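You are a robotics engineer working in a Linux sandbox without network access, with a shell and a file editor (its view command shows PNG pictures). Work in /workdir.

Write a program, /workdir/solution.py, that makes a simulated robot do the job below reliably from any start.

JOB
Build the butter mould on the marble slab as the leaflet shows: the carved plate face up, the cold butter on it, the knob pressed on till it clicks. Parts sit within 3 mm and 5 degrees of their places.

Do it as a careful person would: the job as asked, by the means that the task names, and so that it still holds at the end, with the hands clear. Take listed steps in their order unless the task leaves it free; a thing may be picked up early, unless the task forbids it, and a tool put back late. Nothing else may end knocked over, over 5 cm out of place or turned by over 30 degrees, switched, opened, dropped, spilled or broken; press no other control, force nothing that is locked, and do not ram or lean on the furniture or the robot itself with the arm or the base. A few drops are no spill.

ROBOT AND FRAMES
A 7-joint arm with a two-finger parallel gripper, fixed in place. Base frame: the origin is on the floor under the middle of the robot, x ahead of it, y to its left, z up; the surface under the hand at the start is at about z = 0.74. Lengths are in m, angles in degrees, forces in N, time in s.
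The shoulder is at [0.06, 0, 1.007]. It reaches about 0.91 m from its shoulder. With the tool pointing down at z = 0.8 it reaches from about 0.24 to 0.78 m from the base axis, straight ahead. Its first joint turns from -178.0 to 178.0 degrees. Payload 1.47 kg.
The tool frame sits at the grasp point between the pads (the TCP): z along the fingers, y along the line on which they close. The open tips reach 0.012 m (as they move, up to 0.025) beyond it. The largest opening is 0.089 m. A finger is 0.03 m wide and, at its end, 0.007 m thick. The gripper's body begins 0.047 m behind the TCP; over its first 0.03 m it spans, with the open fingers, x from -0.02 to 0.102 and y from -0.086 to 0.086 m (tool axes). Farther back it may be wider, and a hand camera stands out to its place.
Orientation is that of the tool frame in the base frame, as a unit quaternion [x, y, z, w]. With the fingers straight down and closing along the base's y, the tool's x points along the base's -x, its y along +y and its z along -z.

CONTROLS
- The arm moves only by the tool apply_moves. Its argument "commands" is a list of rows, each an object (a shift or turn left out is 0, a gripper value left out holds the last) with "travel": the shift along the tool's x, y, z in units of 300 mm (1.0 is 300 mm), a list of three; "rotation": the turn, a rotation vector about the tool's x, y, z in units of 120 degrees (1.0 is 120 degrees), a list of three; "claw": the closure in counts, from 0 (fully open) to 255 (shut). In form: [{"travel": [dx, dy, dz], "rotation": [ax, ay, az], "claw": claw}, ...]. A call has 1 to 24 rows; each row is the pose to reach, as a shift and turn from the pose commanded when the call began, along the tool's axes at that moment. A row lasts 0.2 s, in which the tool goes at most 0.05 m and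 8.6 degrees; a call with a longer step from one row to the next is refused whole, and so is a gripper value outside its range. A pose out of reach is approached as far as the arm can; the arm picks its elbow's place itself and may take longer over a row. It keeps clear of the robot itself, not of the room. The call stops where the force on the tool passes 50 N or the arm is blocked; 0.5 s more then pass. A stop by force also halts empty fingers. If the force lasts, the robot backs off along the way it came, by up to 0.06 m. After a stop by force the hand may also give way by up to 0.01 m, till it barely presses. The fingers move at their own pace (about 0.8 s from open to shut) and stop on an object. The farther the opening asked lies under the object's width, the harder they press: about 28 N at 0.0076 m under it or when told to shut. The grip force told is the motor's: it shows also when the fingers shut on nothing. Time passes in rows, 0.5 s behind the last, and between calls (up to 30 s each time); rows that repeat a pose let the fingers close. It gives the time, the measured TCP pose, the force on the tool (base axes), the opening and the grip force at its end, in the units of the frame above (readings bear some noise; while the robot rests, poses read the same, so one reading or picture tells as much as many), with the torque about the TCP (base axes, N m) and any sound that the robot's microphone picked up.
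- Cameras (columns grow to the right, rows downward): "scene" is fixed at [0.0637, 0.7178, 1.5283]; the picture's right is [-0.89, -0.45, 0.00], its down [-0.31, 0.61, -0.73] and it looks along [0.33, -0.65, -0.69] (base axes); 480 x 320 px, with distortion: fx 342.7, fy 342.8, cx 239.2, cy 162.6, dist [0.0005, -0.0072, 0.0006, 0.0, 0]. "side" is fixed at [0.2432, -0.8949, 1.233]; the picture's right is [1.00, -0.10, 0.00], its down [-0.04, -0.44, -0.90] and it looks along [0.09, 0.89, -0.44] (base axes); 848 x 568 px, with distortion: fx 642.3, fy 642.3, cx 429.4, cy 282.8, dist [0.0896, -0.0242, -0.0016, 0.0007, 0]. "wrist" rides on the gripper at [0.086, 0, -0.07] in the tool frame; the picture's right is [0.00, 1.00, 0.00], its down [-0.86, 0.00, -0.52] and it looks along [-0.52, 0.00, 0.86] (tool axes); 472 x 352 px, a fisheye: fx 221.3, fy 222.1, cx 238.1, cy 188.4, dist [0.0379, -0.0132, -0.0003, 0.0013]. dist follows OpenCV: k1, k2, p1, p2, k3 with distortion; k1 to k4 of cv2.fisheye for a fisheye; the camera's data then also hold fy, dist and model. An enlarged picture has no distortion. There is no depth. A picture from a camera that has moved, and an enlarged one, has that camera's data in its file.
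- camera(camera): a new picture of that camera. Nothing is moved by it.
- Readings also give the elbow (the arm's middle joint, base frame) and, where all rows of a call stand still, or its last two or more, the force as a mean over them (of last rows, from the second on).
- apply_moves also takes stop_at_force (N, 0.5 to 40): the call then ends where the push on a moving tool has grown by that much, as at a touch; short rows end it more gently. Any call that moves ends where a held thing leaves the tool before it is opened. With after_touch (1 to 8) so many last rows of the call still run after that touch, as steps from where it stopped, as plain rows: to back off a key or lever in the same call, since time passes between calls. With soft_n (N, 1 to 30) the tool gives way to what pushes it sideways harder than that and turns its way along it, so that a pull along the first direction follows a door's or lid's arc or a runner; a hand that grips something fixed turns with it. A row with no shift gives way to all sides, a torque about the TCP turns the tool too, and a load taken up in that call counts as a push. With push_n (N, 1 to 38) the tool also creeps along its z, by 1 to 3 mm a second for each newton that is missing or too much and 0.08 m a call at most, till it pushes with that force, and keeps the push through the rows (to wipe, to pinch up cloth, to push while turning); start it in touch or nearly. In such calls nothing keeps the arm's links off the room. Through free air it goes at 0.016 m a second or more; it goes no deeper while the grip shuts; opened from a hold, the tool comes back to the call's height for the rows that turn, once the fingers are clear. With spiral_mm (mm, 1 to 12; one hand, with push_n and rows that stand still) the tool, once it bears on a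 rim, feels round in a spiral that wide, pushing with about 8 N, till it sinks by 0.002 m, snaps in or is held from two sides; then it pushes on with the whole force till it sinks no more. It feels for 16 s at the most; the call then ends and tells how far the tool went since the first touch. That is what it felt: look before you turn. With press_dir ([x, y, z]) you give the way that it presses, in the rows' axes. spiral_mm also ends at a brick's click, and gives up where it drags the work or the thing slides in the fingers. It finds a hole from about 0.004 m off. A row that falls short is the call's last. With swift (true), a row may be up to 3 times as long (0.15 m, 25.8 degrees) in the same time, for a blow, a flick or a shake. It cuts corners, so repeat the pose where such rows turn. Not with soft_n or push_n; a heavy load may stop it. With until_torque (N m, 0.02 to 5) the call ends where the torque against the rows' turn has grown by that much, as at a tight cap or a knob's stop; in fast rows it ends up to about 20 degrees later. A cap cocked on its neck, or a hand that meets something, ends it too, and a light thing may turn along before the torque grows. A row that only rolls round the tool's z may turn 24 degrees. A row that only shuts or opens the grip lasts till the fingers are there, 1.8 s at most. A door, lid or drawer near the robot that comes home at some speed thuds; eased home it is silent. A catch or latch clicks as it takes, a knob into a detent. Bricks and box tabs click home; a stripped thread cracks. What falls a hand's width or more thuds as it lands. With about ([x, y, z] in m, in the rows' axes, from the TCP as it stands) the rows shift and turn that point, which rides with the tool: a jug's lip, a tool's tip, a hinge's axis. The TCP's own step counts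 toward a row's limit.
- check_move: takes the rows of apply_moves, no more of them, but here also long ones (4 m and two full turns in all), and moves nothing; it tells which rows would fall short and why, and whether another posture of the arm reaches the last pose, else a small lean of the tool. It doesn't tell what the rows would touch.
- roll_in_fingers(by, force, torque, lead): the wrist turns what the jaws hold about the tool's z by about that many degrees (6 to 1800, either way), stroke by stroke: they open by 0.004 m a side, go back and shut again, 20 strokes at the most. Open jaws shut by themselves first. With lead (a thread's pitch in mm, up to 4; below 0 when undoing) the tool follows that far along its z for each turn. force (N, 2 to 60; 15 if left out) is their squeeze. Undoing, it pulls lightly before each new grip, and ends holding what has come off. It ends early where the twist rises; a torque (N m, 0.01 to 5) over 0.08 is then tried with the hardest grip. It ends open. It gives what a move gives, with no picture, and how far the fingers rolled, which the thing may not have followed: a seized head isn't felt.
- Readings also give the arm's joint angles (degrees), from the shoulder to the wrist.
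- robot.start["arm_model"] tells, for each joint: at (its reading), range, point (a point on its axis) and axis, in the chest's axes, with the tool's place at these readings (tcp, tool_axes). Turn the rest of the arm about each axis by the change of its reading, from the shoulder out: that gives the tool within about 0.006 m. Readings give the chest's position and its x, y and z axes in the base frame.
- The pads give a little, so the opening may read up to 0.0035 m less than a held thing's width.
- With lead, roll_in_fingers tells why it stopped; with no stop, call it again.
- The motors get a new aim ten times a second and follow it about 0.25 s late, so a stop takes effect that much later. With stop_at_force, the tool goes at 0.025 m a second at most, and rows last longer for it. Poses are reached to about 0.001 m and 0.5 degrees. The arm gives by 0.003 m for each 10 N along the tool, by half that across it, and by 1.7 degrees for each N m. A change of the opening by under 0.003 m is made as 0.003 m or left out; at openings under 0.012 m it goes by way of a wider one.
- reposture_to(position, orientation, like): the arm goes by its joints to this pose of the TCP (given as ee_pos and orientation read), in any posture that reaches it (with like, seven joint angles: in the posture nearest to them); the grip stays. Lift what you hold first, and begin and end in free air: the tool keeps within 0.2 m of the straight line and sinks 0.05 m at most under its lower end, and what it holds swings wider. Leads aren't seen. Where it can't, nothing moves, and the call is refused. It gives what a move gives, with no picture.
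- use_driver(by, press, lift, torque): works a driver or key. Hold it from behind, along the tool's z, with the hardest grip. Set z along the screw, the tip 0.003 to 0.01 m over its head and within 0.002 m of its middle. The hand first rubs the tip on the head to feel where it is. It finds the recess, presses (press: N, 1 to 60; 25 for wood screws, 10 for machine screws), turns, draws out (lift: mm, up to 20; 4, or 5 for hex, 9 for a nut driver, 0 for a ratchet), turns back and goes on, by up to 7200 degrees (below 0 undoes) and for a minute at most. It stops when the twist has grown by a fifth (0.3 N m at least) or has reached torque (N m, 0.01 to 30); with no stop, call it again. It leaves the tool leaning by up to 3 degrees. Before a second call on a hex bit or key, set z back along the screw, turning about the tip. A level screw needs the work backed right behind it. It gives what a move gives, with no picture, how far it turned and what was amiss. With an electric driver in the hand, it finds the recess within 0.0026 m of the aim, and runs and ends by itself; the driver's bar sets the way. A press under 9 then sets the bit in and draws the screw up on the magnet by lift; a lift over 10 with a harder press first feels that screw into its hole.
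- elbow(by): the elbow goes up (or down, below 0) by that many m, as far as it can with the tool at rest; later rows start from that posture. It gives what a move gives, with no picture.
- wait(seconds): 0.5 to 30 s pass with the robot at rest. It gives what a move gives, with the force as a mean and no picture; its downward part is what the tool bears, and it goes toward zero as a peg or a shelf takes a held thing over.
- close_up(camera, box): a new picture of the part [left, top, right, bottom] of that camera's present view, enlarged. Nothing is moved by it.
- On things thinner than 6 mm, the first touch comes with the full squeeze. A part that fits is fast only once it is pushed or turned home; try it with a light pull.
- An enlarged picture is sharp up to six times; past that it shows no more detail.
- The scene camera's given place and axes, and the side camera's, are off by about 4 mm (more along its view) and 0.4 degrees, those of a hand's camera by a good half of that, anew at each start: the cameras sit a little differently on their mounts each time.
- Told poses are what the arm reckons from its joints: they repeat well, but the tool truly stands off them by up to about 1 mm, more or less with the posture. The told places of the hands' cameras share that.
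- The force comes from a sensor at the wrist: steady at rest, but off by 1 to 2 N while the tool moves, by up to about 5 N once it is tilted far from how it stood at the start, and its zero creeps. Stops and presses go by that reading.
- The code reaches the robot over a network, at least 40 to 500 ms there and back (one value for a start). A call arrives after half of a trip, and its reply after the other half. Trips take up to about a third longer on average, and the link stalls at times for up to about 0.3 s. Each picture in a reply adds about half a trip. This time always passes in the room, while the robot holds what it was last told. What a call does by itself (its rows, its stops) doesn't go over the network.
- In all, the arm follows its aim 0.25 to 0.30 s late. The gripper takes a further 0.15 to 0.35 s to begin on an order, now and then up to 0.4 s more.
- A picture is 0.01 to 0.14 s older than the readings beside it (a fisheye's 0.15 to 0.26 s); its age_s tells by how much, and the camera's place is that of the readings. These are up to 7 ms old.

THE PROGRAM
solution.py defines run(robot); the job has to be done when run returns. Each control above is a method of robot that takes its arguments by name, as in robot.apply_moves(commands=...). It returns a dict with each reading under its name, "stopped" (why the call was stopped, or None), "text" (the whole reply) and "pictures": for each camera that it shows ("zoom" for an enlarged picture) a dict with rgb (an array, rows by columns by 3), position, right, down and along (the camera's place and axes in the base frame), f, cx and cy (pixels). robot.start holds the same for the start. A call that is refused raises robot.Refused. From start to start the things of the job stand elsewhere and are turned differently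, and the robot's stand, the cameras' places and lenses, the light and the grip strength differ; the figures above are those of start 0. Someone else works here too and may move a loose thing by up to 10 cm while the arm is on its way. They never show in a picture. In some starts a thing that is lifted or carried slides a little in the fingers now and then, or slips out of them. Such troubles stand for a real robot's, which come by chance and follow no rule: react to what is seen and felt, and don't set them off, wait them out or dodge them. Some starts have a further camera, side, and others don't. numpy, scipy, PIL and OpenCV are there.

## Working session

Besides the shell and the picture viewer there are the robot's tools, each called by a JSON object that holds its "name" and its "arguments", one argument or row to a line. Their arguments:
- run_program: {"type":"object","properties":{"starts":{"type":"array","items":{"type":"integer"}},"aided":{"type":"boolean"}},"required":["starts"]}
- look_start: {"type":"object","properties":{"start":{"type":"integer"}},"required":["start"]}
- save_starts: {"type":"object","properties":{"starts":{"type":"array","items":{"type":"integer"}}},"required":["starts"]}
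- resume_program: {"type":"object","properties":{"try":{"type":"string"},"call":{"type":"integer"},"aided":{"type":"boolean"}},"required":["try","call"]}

Start 0 reads:
t: 0.0
ee_pos: [0.3723, 0.1218, 1.0819]
orientation: [0.0, 1.0, 0.0, -0.001]
contact_force: [0.0, 0.0, 0.0]
wrist_torque: [0.0, 0.0, 0.0]
width: 0.0888
finger_force: 0.0
joint angles: [69.5, -35.8, -34.2, 123.3, -19.2, 87.7, -138.6]
elbow: [0.0399, -0.1379, 1.2701]
chest position: [0.0, -0.0001, 1.007]
chest axes: [[1.0, 0.0004, 0.0], [-0.0004, 1.0, 0.0], [0.0, 0.0, 1.0]]
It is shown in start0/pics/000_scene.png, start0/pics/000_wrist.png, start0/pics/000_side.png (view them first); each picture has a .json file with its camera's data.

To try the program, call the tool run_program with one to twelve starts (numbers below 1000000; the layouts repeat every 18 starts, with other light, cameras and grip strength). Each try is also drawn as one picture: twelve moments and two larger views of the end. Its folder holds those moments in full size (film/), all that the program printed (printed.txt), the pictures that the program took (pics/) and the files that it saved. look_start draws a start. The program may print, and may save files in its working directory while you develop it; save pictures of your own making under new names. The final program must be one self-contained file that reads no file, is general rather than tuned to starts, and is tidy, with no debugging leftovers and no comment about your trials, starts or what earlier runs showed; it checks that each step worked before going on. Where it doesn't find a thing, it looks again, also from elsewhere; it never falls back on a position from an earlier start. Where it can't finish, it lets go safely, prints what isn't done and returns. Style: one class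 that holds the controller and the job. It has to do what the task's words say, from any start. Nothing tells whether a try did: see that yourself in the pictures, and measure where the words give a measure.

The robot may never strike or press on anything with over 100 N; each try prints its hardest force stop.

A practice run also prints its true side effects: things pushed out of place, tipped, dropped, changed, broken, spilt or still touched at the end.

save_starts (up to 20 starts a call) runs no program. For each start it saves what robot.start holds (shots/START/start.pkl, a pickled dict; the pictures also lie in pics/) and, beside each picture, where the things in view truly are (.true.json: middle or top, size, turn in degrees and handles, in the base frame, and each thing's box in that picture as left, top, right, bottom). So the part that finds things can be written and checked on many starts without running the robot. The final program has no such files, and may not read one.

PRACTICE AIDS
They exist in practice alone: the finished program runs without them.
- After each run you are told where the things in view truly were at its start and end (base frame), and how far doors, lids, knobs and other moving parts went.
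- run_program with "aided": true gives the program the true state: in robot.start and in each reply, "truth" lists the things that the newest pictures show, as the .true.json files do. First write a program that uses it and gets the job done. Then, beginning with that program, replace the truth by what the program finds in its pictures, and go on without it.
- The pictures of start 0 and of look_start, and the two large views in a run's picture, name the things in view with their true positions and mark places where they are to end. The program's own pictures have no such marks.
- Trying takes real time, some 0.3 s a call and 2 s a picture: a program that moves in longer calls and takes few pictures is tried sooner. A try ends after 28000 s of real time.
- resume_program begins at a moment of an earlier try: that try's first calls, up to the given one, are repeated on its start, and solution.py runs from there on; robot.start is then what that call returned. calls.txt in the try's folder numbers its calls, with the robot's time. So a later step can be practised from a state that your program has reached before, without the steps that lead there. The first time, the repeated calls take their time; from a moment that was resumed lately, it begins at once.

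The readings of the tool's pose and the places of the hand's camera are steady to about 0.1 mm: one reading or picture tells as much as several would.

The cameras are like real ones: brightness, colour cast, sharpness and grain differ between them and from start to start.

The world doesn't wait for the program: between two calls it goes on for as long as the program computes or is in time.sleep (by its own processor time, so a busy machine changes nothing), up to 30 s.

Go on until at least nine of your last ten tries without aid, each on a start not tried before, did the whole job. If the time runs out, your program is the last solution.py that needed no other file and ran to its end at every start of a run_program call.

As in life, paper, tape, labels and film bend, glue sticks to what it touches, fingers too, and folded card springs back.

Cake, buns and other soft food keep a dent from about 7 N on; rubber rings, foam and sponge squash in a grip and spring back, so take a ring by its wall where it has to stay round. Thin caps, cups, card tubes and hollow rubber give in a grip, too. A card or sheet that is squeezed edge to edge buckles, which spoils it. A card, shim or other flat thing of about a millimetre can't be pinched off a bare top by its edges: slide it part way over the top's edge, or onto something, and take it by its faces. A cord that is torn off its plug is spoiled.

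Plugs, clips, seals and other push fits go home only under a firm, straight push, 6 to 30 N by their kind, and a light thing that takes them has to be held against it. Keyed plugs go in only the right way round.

```bash
cd /workdir; ls -laR . | head -50; cat start0/pics/*.json; nproc; free -g; python3 -c "import numpy, scipy, cv2, PIL; print(numpy.__version__, scipy.__version__, cv2.__version__, PIL.__version__)"
```

```text
.:
total 16
drwxr-xr-x  4 agent agent 4096 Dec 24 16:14 .
drwxr-xr-x 22 root  root  4096 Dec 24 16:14 ..
drwxr-xr-x  2 agent agent 4096 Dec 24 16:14 pics
drwxr-xr-x  3 agent agent 4096 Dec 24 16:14 start0

./pics:
total 8
drwxr-xr-x 2 agent agent 4096 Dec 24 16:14 .
drwxr-xr-x 4 agent agent 4096 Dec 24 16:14 ..

./start0:
total 12
drwxr-xr-x 3 agent agent 4096 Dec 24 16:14 .
drwxr-xr-x 4 agent agent 4096 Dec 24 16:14 ..
drwxr-xr-x 2 agent agent 4096 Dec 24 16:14 pics

./start0/pics:
total 1168
drwxr-xr-x 2 agent agent   4096 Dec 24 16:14 .
drwxr-xr-x 3 agent agent   4096 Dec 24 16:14 ..
-rw-r--r-- 1 agent agent    273 Jan  1  1970 000_scene.json
-rw-r--r-- 1 agent agent 265771 Jan  1  1970 000_scene.png
-rw-r--r-- 1 agent agent    276 Jan  1  1970 000_side.json
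-rw-r--r-- 1 agent agent 658525 Jan  1  1970 000_side.png
-rw-r--r-- 1 agent agent    271 Jan  1  1970 000_wrist.json
-rw-r--r-- 1 agent agent 245810 Jan  1  1970 000_wrist.png
{"position": [0.0637, 0.7178, 1.5283], "right": [-0.8935, -0.4491, 0.0], "down": [-0.3079, 0.6125, -0.7281], "along": [0.327, -0.6505, -0.6855], "f": 342.7, "cx": 239.2, "cy": 162.6, "fy": 342.8, "dist": [0.0005, -0.0072, 0.0006, 0.0, 0], "model": "radial", "age_s": 0.051}{"position": [0.2432, -0.8949, 1.233], "right": [0.9953, -0.0966, 0.0], "down": [-0.0423, -0.4358, -0.899], "along": [0.0869, 0.8948, -0.4379], "f": 642.3, "cx": 429.4, "cy": 282.8, "fy": 642.3, "dist": [0.0896, -0.0242, -0.0016, 0.0007, 0], "model": "radial", "age_s": 0.053}{"position": [0.2868, 0.1229, 1.1526], "right": [0.0005, 1.0, -0.0008], "down": [0.8562, -0.0, 0.5166], "along": [0.5166, -0.0009, -0.8562], "f": 221.3, "cx": 238.1, "cy": 188.4, "fy": 222.1, "dist": [0.0379, -0.0132, -0.0003, 0.0013], "model": "fisheye", "age_s": 0.235}2
               total        used        free      shared  buff/cache   available
Mem:               3           0           3           0           0           3
Swap:              0           0           0
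2.3.5 1.16.1 4.12.0 12.3.0
```

View /workdir/start0/pics/000_scene.png

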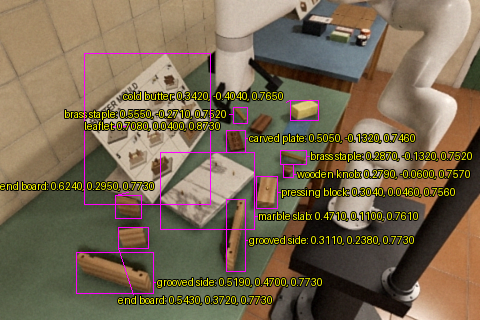

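View /workdir/start0/pics/000_wrist.png

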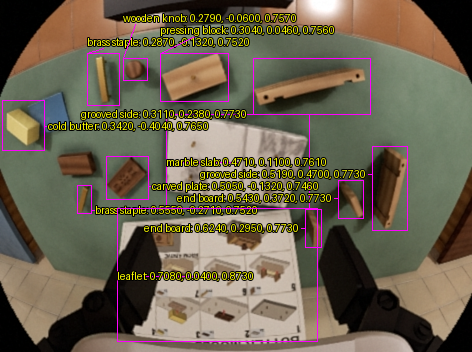

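View /workdir/start0/pics/000_side.png

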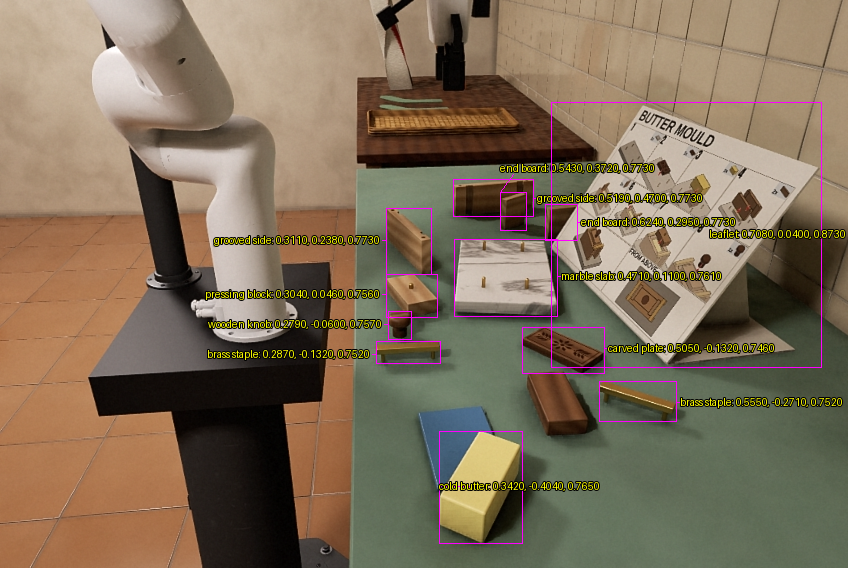

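{"name": "save_starts", "arguments": {
  "starts": [0,1,2,3,4,5,6,7,8,9,10,11,12,13,14,15,16,17]
}}

```text
shots/0: start.pkl, pics/000_scene.true.json, pics/000_wrist.true.json, pics/000_side.true.json
shots/1: start.pkl, pics/000_scene.true.json, pics/000_wrist.true.json, pics/000_side.true.json
shots/2: start.pkl, pics/000_scene.true.json, pics/000_wrist.true.json, pics/000_side.true.json
shots/3: start.pkl, pics/000_scene.true.json, pics/000_wrist.true.json, pics/000_side.true.json
shots/4: start.pkl, pics/000_scene.true.json, pics/000_wrist.true.json, pics/000_side.true.json
shots/5: start.pkl, pics/000_scene.true.json, pics/000_wrist.true.json, pics/000_side.true.json
shots/6: start.pkl, pics/000_scene.true.json, pics/000_wrist.true.json, pics/000_side.true.json
shots/7: start.pkl, pics/000_scene.true.json, pics/000_wrist.true.json, pics/000_side.true.json
shots/8: start.pkl, pics/000_scene.true.json, pics/000_wrist.true.json, pics/000_side.true.json
shots/9: start.pkl, pics/000_scene.true.json, pics/000_wrist.true.json, pics/000_side.true.json
shots/10: start.pkl, pics/000_scene.true.json, pics/000_wrist.true.json, pics/000_side.true.json
shots/11: start.pkl, pics/000_scene.true.json, pics/000_wrist.true.json, pics/000_side.true.json
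shots/12: start.pkl, pics/000_scene.true.json, pics/000_wrist.true.json, pics/000_side.true.json
shots/13: start.pkl, pics/000_scene.true.json, pics/000_wrist.true.json, pics/000_side.true.json
shots/14: start.pkl, pics/000_scene.true.json, pics/000_wrist.true.json, pics/000_side.true.json
shots/15: start.pkl, pics/000_scene.true.json, pics/000_wrist.true.json, pics/000_side.true.json
shots/16: start.pkl, pics/000_scene.true.json, pics/000_wrist.true.json, pics/000_side.true.json
shots/17: start.pkl, pics/000_scene.true.json, pics/000_wrist.true.json, pics/000_side.true.json
```

```bash
cd /workdir; ls -R shots | head -40; cat shots/0/pics/*side.true.json; python3 -c "
import pickle
d=pickle.load(open('shots/0/start.pkl','rb'))
for k,v in d.items():
    if k=='pictures':
        for c,p in v.items(): print(c,{a:(b if a!='rgb' else b.shape) for a,b in p.items()})
    else: print(k,':',v)
"
```

```text
shots:
0
1
10
11
12
13
14
15
16
17
2
3
4
5
6
7
8
9

shots/0:
pics
start.pkl

shots/0/pics:
000_scene.json
000_scene.png
000_scene.true.json
000_side.json
000_side.png
000_side.true.json
000_wrist.json
000_wrist.png
000_wrist.true.json

shots/1:
pics
start.pkl

shots/1/pics:
{"time_s": 0.0, "things": [{"name": "marble slab", "centre": [0.471, 0.11, 0.761], "size": [0.26, 0.16, 0.042], "yaw": 80.0, "tilt": 0, "foot_top_z": [0.74, 0.782], "box": [454, 239, 557, 316]}, {"name": "grooved side", "centre": [0.311, 0.238, 0.773], "size": [0.182, 0.018, 0.066], "yaw": 108.0, "tilt": 0, "foot_top_z": [0.74, 0.806], "box": [386, 208, 431, 274]}, {"name": "end board", "centre": [0.624, 0.295, 0.773], "size": [0.014, 0.06, 0.066], "yaw": -79.0, "tilt": 0, "foot_top_z": [0.74, 0.806], "box": [545, 204, 577, 240]}, {"name": "brass staple", "centre": [0.555, -0.271, 0.752], "size": [0.014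, 0.088, 0.025], "yaw": -127.0, "tilt": 0, "foot_top_z": [0.74, 0.765], "box": [599, 381, 676, 421]}, {"name": "grooved side", "centre": [0.519, 0.47, 0.773], "size": [0.182, 0.018, 0.066], "yaw": 9.0, "tilt": 0, "foot_top_z": [0.74, 0.806], "box": [453, 179, 533, 216]}, {"name": "end board", "centre": [0.543, 0.372, 0.773], "size": [0.014, 0.06, 0.066], "yaw": -54.0, "tilt": 0, "foot_top_z": [0.74, 0.806], "box": [500, 192, 526, 230]}, {"name": "brass staple", "centre": [0.287, -0.132, 0.752], "size": [0.014, 0.088, 0.025], "yaw": -89.0, "tilt": 0, "foot_top_z": [0.74, 0.765], "box": [376, 341, 440, 363]}, {"name": "carved plate", "centre": [0.505, -0.132, 0.746], "size": [0.102, 0.05, 0.012], "yaw": 128.0, "tilt": 0, "foot_top_z": [0.74, 0.752], "box": [522, 327, 604, 373]}, {"name": "cold butter", "centre": [0.342, -0.404, 0.765], "size": [0.099, 0.047, 0.042], "yaw": 58.0, "tilt": 5, "foot_top_z": [0.74, 0.791], "box": [439, 431, 522, 543]}, {"name": "pressing block", "centre": [0.304, 0.046, 0.756], "size": [0.102, 0.05, 0.033], "yaw": -73.0, "tilt": 0, "foot_top_z": [0.74, 0.773], "box": [386, 274, 437, 317]}, {"name": "wooden knob", "centre": [0.279, -0.06, 0.757], "size": [0.034, 0.034, 0.034], "yaw": -127.0, "tilt": 0, "foot_top_z": [0.74, 0.774], "box": [388, 311, 411, 339]}, {"name": "leaflet", "centre": [0.708, 0.04, 0.873], "size": [0.42, 0.193, 0.265], "yaw": -84.0, "tilt": 0, "foot_top_z": [0.74, 1.005], "box": [551, 102, 821, 367]}]}stopped : None
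text : t: 0.0
ee_pos: [0.3723, 0.1218, 1.0819]
orientation: [0.0, 1.0, 0.0, -0.001]
contact_force: [0.0, 0.0, 0.0]
wrist_torque: [0.0, 0.0, 0.0]
width: 0.0888
finger_force: 0.0
joint angles: [69.5, -35.8, -34.2, 123.3, -19.2, 87.7, -138.6]
elbow: [0.0399, -0.1379, 1.2701]
chest position: [0.0, -0.0001, 1.007]
chest axes: [[1.0, 0.0004, 0.0], [-0.0004, 1.0, 0.0], [0.0, 0.0, 1.0]]
t : 0.0
ee_pos : [0.3723, 0.1218, 1.0819]
orientation : [0.0, 1.0, 0.0, -0.001]
contact_force : [0.0, 0.0, 0.0]
wrist_torque : [0.0, 0.0, 0.0]
width : 0.0888
finger_force : 0.0
joint angles : [69.5, -35.8, -34.2, 123.3, -19.2, 87.7, -138.6]
elbow : [0.0399, -0.1379, 1.2701]
chest position : [0.0, -0.0001, 1.007]
chest axes : [[1.0, 0.0004, 0.0], [-0.0004, 1.0, 0.0], [0.0, 0.0, 1.0]]
scene {'position': array([0.0637, 0.7178, 1.5283]), 'right': array([-0.8935, -0.4491,  0.    ]), 'down': array([-0.3079,  0.6125, -0.7281]), 'along': array([ 0.327 , -0.6505, -0.6855]), 'f': 342.7, 'cx': 239.2, 'cy': 162.6, 'fy': 342.8, 'dist': array([ 0.0005, -0.0072,  0.0006,  0.    ,  0.    ]), 'model': 'radial', 'age_s': 0.051, 'rgb': (320, 480, 3)}
wrist {'position': array([0.2868, 0.1229, 1.1526]), 'right': array([ 5.e-04,  1.e+00, -8.e-04]), 'down': array([ 0.8562, -0.    ,  0.5166]), 'along': array([ 0.5166, -0.0009, -0.8562]), 'f': 221.3, 'cx': 238.1, 'cy': 188.4, 'fy': 222.1, 'dist': array([ 0.0379, -0.0132, -0.0003,  0.0013]), 'model': 'fisheye', 'age_s': 0.235, 'rgb': (352, 472, 3)}
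side {'position': array([ 0.2432, -0.8949,  1.233 ]), 'right': array([ 0.9953, -0.0966,  0.    ]), 'down': array([-0.0423, -0.4358, -0.899 ]), 'along': array([ 0.0869,  0.8948, -0.4379]), 'f': 642.3, 'cx': 429.4, 'cy': 282.8, 'fy': 642.3, 'dist': array([ 0.0896, -0.0242, -0.0016,  0.0007,  0.    ]), 'model': 'radial', 'age_s': 0.053, 'rgb': (568, 848, 3)}
arm_model : {'at': [69.46, -35.79, -34.23, 123.32, -19.17, 87.67, -138.58], 'range': [[-175.0, 175.0], [-116.0, 118.0], [-175.0, 175.0], [-3.0, 181.0], [-175.0, 175.0], [-95.0, 178.0], [-175.0, 175.0]], 'point': [[0.06, 0.0, 0.0], [0.06, 0.0, 0.0], [-0.0001, -0.1605, 0.2377], [0.0399, -0.1378, 0.2631], [0.3158, 0.0713, 0.3219], [0.3158, 0.0713, 0.3219], [0.3726, 0.1216, 0.2248]], 'axis': [[0.0, 0.0, 1.0], [-0.9364, 0.3508, 0.0], [-0.2051, -0.5476, 0.8112], [-0.6141, 0.7174, 0.329], [0.7495, 0.6607, -0.0417], [-0.6613, 0.7501, 0.001], [-0.0014, 0.0001, -1.0]], 'slides': [False, False, False, False, False, False, False], 'tcp': [0.3724, 0.1216, 0.075], 'tool_axes': [[-1.0, 0.0005, 0.0014], [0.0005, 1.0, 0.0001], [-0.0014, 0.0001, -1.0]]}
```

```bash
cd /workdir; cat > solution.py <<'EOF'
def run(robot):
    for cam, box in [("side",[550,100,830,370]),("side",[620,120,740,220]),("side",[690,150,810,260]),("side",[560,180,680,290]),("side",[610,220,740,350]),("side",[440,220,570,330]),("side",[370,190,470,370]),("side",[400,310,690,560]),("side",[440,160,590,250]),("wrist",[110,200,330,350])]:
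        r = robot.close_up(camera=cam, box=box)
        print(r["text"])
        print({k:(v if k!='rgb' else v.shape) for k,v in r["pictures"]["zoom"].items()})
    print(robot.start.get("truth"))
    print(dir(robot))
EOF
python3 - <<'EOF'
import cv2, numpy as np
for cam,sc in (('scene',1),('wrist',1),('side',0.56)):
    ims=[cv2.resize(cv2.imread(f'shots/{i}/pics/000_{cam}.png'),None,fx=sc,fy=sc,interpolation=cv2.INTER_AREA) for i in range(18)]
    print(cam,[i.shape for i in ims])
EOF
```

```text
scene [(320, 480, 3), (320, 480, 3), (320, 480, 3), (320, 480, 3), (320, 480, 3), (320, 480, 3), (320, 480, 3), (320, 480, 3), (320, 480, 3), (320, 480, 3), (320, 480, 3), (320, 480, 3), (320, 480, 3), (320, 480, 3), (320, 480, 3), (320, 480, 3), (320, 480, 3), (320, 480, 3)]
wrist [(352, 472, 3), (352, 472, 3), (352, 472, 3), (352, 472, 3), (352, 472, 3), (352, 472, 3), (352, 472, 3), (352, 472, 3), (352, 472, 3), (352, 472, 3), (352, 472, 3), (352, 472, 3), (352, 472, 3), (352, 472, 3), (352, 472, 3), (352, 472, 3), (352, 472, 3), (352, 472, 3)]
side [(318, 475, 3), (318, 475, 3), (318, 475, 3), (318, 475, 3), (318, 475, 3), (318, 475, 3), (318, 475, 3), (318, 475, 3), (318, 475, 3), (318, 475, 3), (318, 475, 3), (318, 475, 3), (318, 475, 3), (318, 475, 3), (318, 475, 3), (318, 475, 3), (318, 475, 3), (318, 475, 3)]
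```

{"name": "run_program", "arguments": {
  "starts": [0],
  "aided": true
}}

```text
start 0: the program ran to its end; ended at 2 s after 10 calls; force stops 0; side effects: none; picture: runs/002_start0/film.png
truly, at the start (base frame, m): marble slab middle [0.471, 0.11, 0.761], turned 80.0 degrees; grooved side middle [0.311, 0.238, 0.773], turned 108.0 degrees; end board middle [0.624, 0.295, 0.773], turned -79.0 degrees; brass staple middle [0.555, -0.271, 0.752], turned -127.0 degrees; grooved side middle [0.519, 0.47, 0.773], turned 9.0 degrees; end board middle [0.543, 0.372, 0.773], turned -54.0 degrees; brass staple middle [0.287, -0.132, 0.752], turned -89.0 degrees; carved plate middle [0.505, -0.132, 0.746], turned 128.0 degrees; cold butter middle [0.342, -0.404, 0.765], turned 58.0 degrees; pressing block middle [0.304, 0.046, 0.756], turned -73.0 degrees; wooden knob middle [0.279, -0.06, 0.757], turned -127.0 degrees; leaflet middle [0.708, 0.04, 0.873], turned -84.0 degrees
truly, at the end (base frame, m): marble slab middle [0.471, 0.11, 0.761], turned 80.0 degrees; grooved side middle [0.311, 0.238, 0.773], turned 108.0 degrees; end board middle [0.624, 0.295, 0.773], turned -79.0 degrees; brass staple middle [0.555, -0.271, 0.752], turned -127.0 degrees; grooved side middle [0.519, 0.47, 0.773], turned 9.0 degrees; end board middle [0.543, 0.372, 0.773], turned -54.0 degrees; brass staple middle [0.287, -0.132, 0.752], turned -89.0 degrees; carved plate middle [0.505, -0.132, 0.746], turned 128.0 degrees; cold butter middle [0.342, -0.404, 0.765], turned 58.0 degrees; pressing block middle [0.304, 0.046, 0.756], turned -73.0 degrees; wooden knob middle [0.279, -0.06, 0.757], turned -127.0 degrees; leaflet middle [0.708, 0.04, 0.873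], turned -84.0 degrees
, 'rgb': (572, 848, 3)}
1.60 times; it has an f, cx and cy of its own
{'position': array([0.2869, 0.1228, 1.1525]), 'right': array([ 9.e-04,  1.e+00, -8.e-04]), 'down': array([ 8.562e-01, -4.000e-04,  5.166e-01]), 'along': array([ 0.5166, -0.0011, -0.8562]), 'f': 354.4, 'cx': 283.0, 'cy': 48.5, 'age_s': 0.247, 'rgb': (472, 472, 3)}
[{'name': 'marble slab', 'centre': [0.471, 0.11, 0.761], 'size': [0.26, 0.16, 0.042], 'yaw': 80.0, 'tilt': 0, 'foot_top_z': [0.74, 0.782]}, {'name': 'grooved side', 'centre': [0.311, 0.238, 0.773], 'size': [0.182, 0.018, 0.066], 'yaw': 108.0, 'tilt': 0, 'foot_top_z': [0.74, 0.806]}, {'name': 'end board', 'centre': [0.624, 0.295, 0.773], 'size': [0.014, 0.06, 0.066], 'yaw': -79.0, 'tilt': 0, 'foot_top_z': [0.74, 0.806]}, {'name': 'brass staple', 'centre': [0.555, -0.271, 0.752], 'size': [0.014, 0.088, 0.025], 'yaw': -127.0, 'tilt': 0, 'foot_top_z': [0.74, 0.765]}, {'name': 'grooved side', 'centre': [0.519, 0.47, 0.773], 'size': [0.182, 0.018, 0.066], 'yaw': 9.0, 'tilt': 0, 'foot_top_z': [0.74, 0.806]}, {'name': 'end board', 'centre': [0.543, 0.372, 0.773], 'size': [0.014, 0.06, 0.066], 'yaw': -54.0, 'tilt': 0, 'foot_top_z': [0.74, 0.806]}, {'name': 'brass staple', 'centre': [0.287, -0.132, 0.752], 'size': [0.014, 0.088, 0.025], 'yaw': -89.0, 'tilt': 0, 'foot_top_z': [0.74, 0.765]}, {'name': 'carved plate', 'centre': [0.505, -0.132, 0.746], 'size': [0.102, 0.05, 0.012], 'yaw': 128.0, 'tilt': 0, 'foot_top_z': [0.74, 0.752]}, {'name': 'cold butter', 'centre': [0.342, -0.404, 0.765], 'size': [0.099, 0.047, 0.042], 'yaw': 58.0, 'tilt': 5, 'foot_top_z': [0.74, 0.791]}, {'name': 'pressing block', 'centre': [0.304, 0.046, 0.756], 'size': [0.102, 0.05, 0.033], 'yaw': -73.0, 'tilt': 0, 'foot_top_z': [0.74, 0.773]}, {'name': 'wooden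 knob', 'centre': [0.279, -0.06, 0.757], 'size': [0.034, 0.034, 0.034], 'yaw': -127.0, 'tilt': 0, 'foot_top_z': [0.74, 0.774]}, {'name': 'leaflet', 'centre': [0.708, 0.04, 0.873], 'size': [0.42, 0.193, 0.265], 'yaw': -84.0, 'tilt': 0, 'foot_top_z': [0.74, 1.005]}]
['Refused', '__class__', '__delattr__', '__dict__', '__dir__', '__doc__', '__eq__', '__firstlineno__', '__format__', '__ge__', '__getattr__', '__getattribute__', '__getstate__', '__gt__', '__hash__', '__init__', '__init_subclass__', '__le__', '__lt__', '__module__', '__ne__', '__new__', '__reduce__', '__reduce_ex__', '__repr__', '__setattr__', '__sizeof__', '__static_attributes__', '__str__', '__subclasshook__', '__weakref__', '_answer', '_n', 'start']
```

```bash
cd /workdir; ls -R runs; cat runs/002_start0/calls.txt; head -c 1500 runs/002_start0/printed.txt
```

```text
runs:
002_start0

runs/002_start0:
calls.txt
film
film.png
pics
printed.txt
solution.py

runs/002_start0/film:
00_0s.png
01_0s.png
02_0s.png
03_0s.png
04_0s.png
05_0s.png
06_2s.png
07_2s.png
08_2s.png
09_2s.png
10_2s.png
11_2s.png

runs/002_start0/pics:
000_scene.json
000_scene.png
000_side.json
000_side.png
000_wrist.json
000_wrist.png
001_zoom.json
001_zoom.png
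002_zoom.json
002_zoom.png
003_zoom.json
003_zoom.png
004_zoom.json
004_zoom.png
005_zoom.json
005_zoom.png
006_zoom.json
006_zoom.png
007_zoom.json
007_zoom.png
008_zoom.json
008_zoom.png
009_zoom.json
009_zoom.png
010_zoom.json
010_zoom.png
1 0.1 s close_up
2 0.3 s close_up
3 0.4 s close_up
4 0.6 s close_up
5 0.8 s close_up
6 0.9 s close_up
7 1.1 s close_up
8 1.3 s close_up
9 1.4 s close_up
10 1.6 s close_up
2.14 times; it has an f, cx and cy of its own
{'position': array([ 0.2432, -0.8949,  1.233 ]), 'right': array([ 0.9953, -0.0966,  0.    ]), 'down': array([-0.0423, -0.4358, -0.899 ]), 'along': array([ 0.0869,  0.8948, -0.4379]), 'f': 1372.6, 'cx': -50.6, 'cy': 386.0, 'age_s': 0.043, 'rgb': (572, 848, 3)}
5.77 times; it has an f, cx and cy of its own
{'position': array([ 0.2432, -0.8949,  1.233 ]), 'right': array([ 0.9953, -0.0966,  0.    ]), 'down': array([-0.0423, -0.4358, -0.899 ]), 'along': array([ 0.0869,  0.8948, -0.4379]), 'f': 3707.3, 'cx': -996.5, 'cy': 925.6, 'age_s': 0.047, 'rgb': (572, 848, 3)}
5.28 times; it has an f, cx and cy of its own
{'position': array([ 0.2432, -0.8949,  1.233 ]), 'right': array([ 0.9953, -0.0966,  0.    ]), 'down': array([-0.0423, -0.4358, -0.899 ]), 'along': array([ 0.0869,  0.8948, -0.4379]), 'f': 3388.6, 'cx': -1227.1, 'cy': 686.7, 'age_s': 0.05, 'rgb': (572, 848, 3)}
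5.23 times; it has an f, cx and cy of its own
{'position': array([ 0.2432, -0.8949,  1.233 ]), 'right': array([ 0.9953, -0.0966,  0.    ]), 'down': array([-0.0423, -0.4358, -0.899 ]), 'along': array([ 0.0869,  0.8948, -0.4379]), 'f': 3359.1, 'cx': -561.8, 'cy': 533.8, 'age_s': 0.054, 'rgb': (572, 848, 3)}
4.44 times; it has an f, cx and cy of its own
{'position': array([ 0.2432, -0.8949,  1.233 ]), 'right': array([ 0.9953, -0.0966,  0.    ]), 'down': array([-0.0423, -0.4358, -0.899 ]), 'along': array([ 0.0869,  0.8948, -0.4379]), 'f': 2848.7, 'cx': -648.5, 'cy': 275.7, 'age
```

View /workdir/runs/002_start0/film.png

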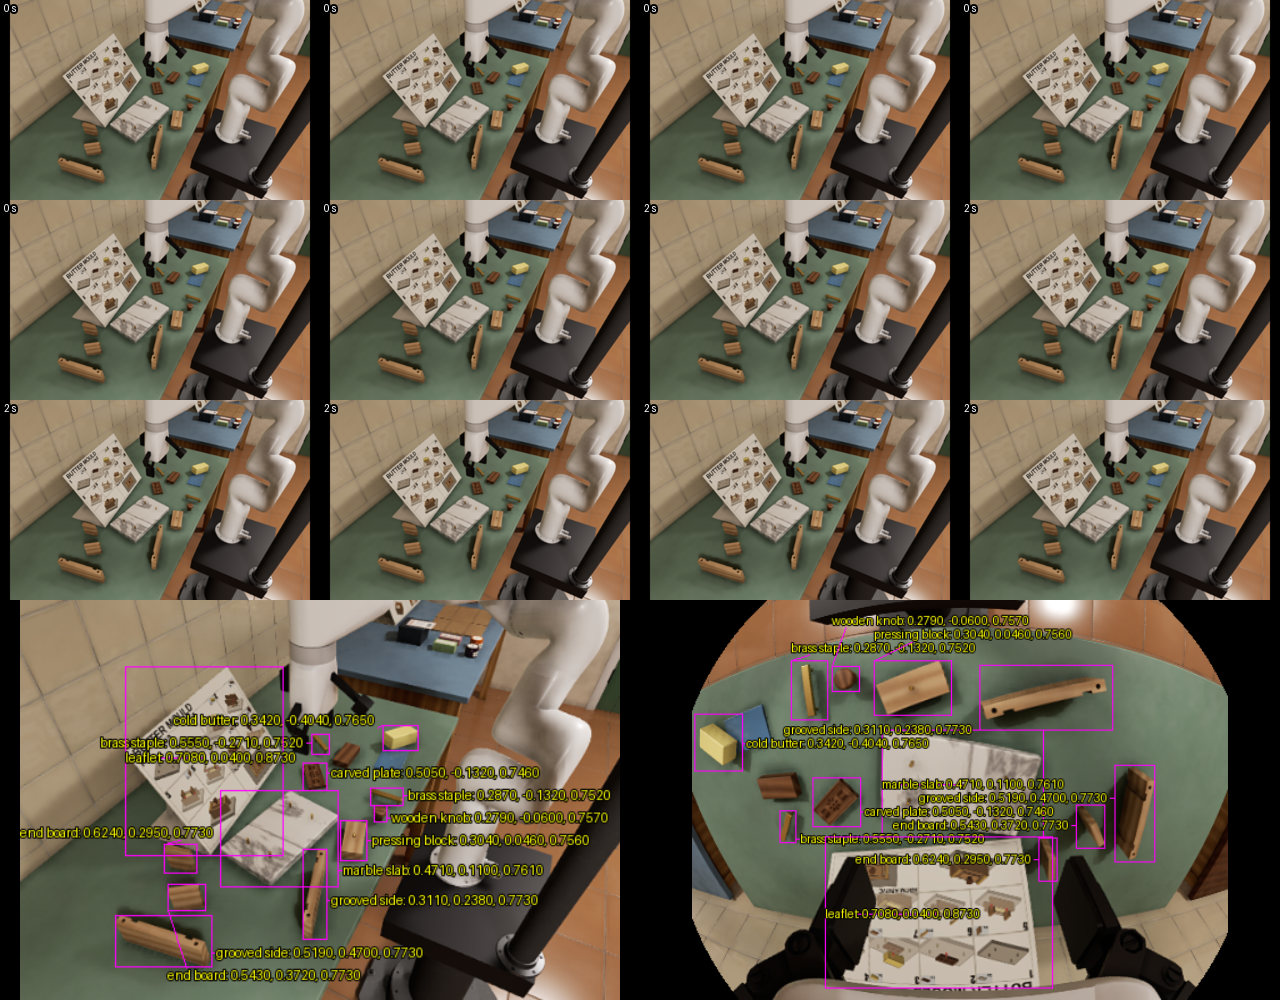

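View /workdir/runs/002_start0/pics/001_zoom.png

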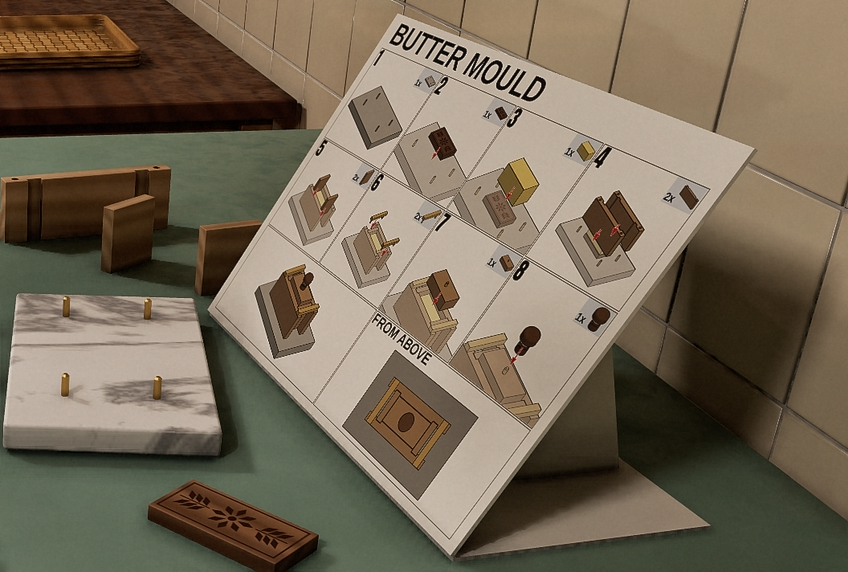

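View /workdir/runs/002_start0/pics/010_zoom.png

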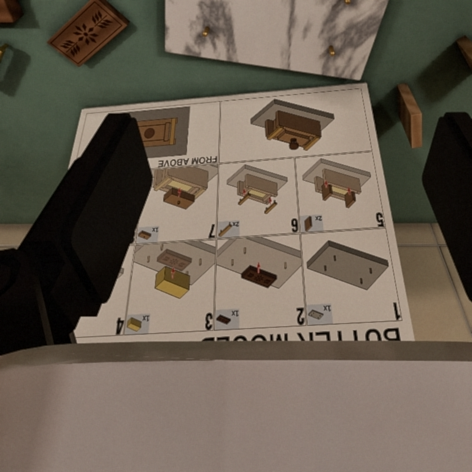

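View /workdir/runs/002_start0/pics/007_zoom.png

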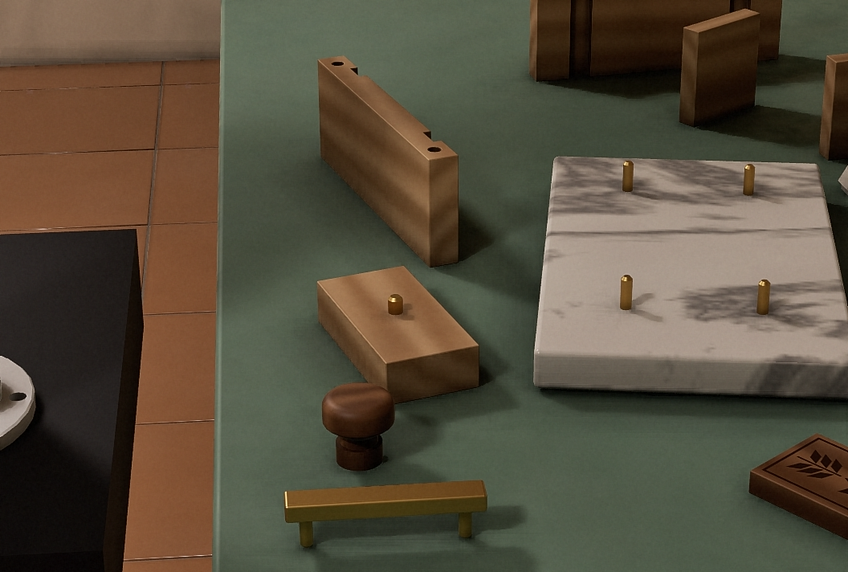

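View /workdir/runs/002_start0/pics/008_zoom.png

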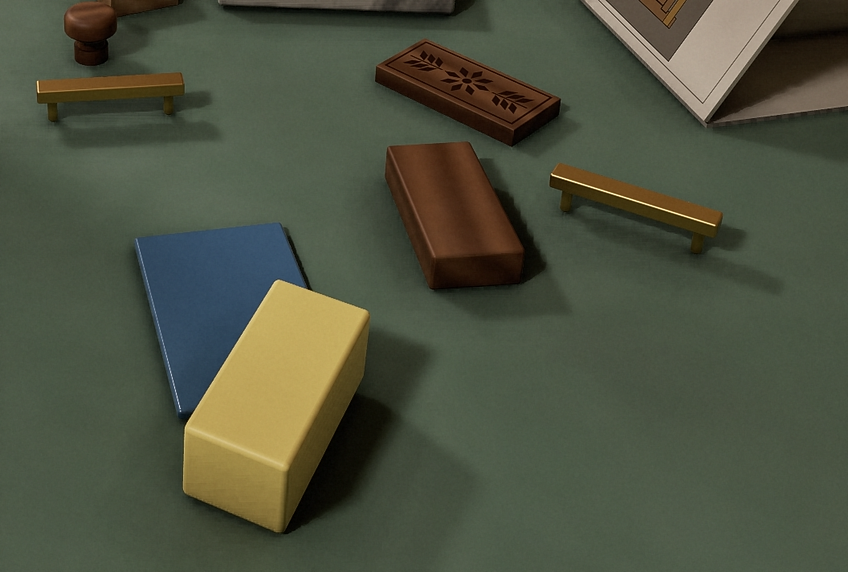

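View /workdir/runs/002_start0/pics/009_zoom.png

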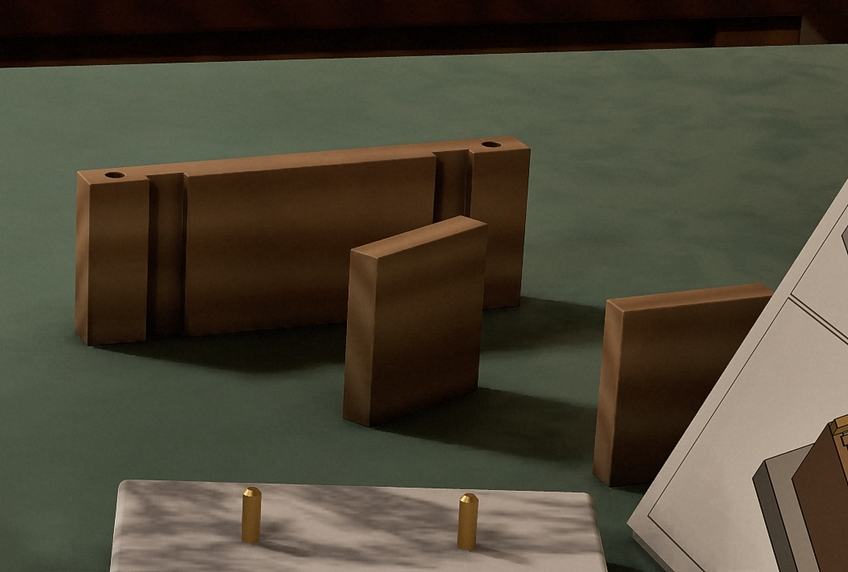

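```bash
cd /workdir; mkdir -p v; python3 - <<'EOF'
import cv2, numpy as np
ims=[cv2.imread(f'runs/002_start0/pics/00{i}_zoom.png') for i in (2,3,4,5)]
cv2.imwrite('v/leaf.png',np.vstack([np.hstack(ims[:2]),np.hstack(ims[2:])]))
for k in range(2):
    ims=[cv2.imread(f'shots/{i}/pics/000_wrist.png') for i in range(9*k,9*k+9)]
    cv2.imwrite(f'v/wrist{k}.png',np.vstack([np.hstack(ims[3*j:3*j+3]) for j in range(3)]))
    ims=[cv2.imread(f'shots/{i}/pics/000_scene.png') for i in range(9*k,9*k+9)]
    cv2.imwrite(f'v/scene{k}.png',np.vstack([np.hstack(ims[3*j:3*j+3]) for j in range(3)]))
EOF
```

```text
(no output)
```

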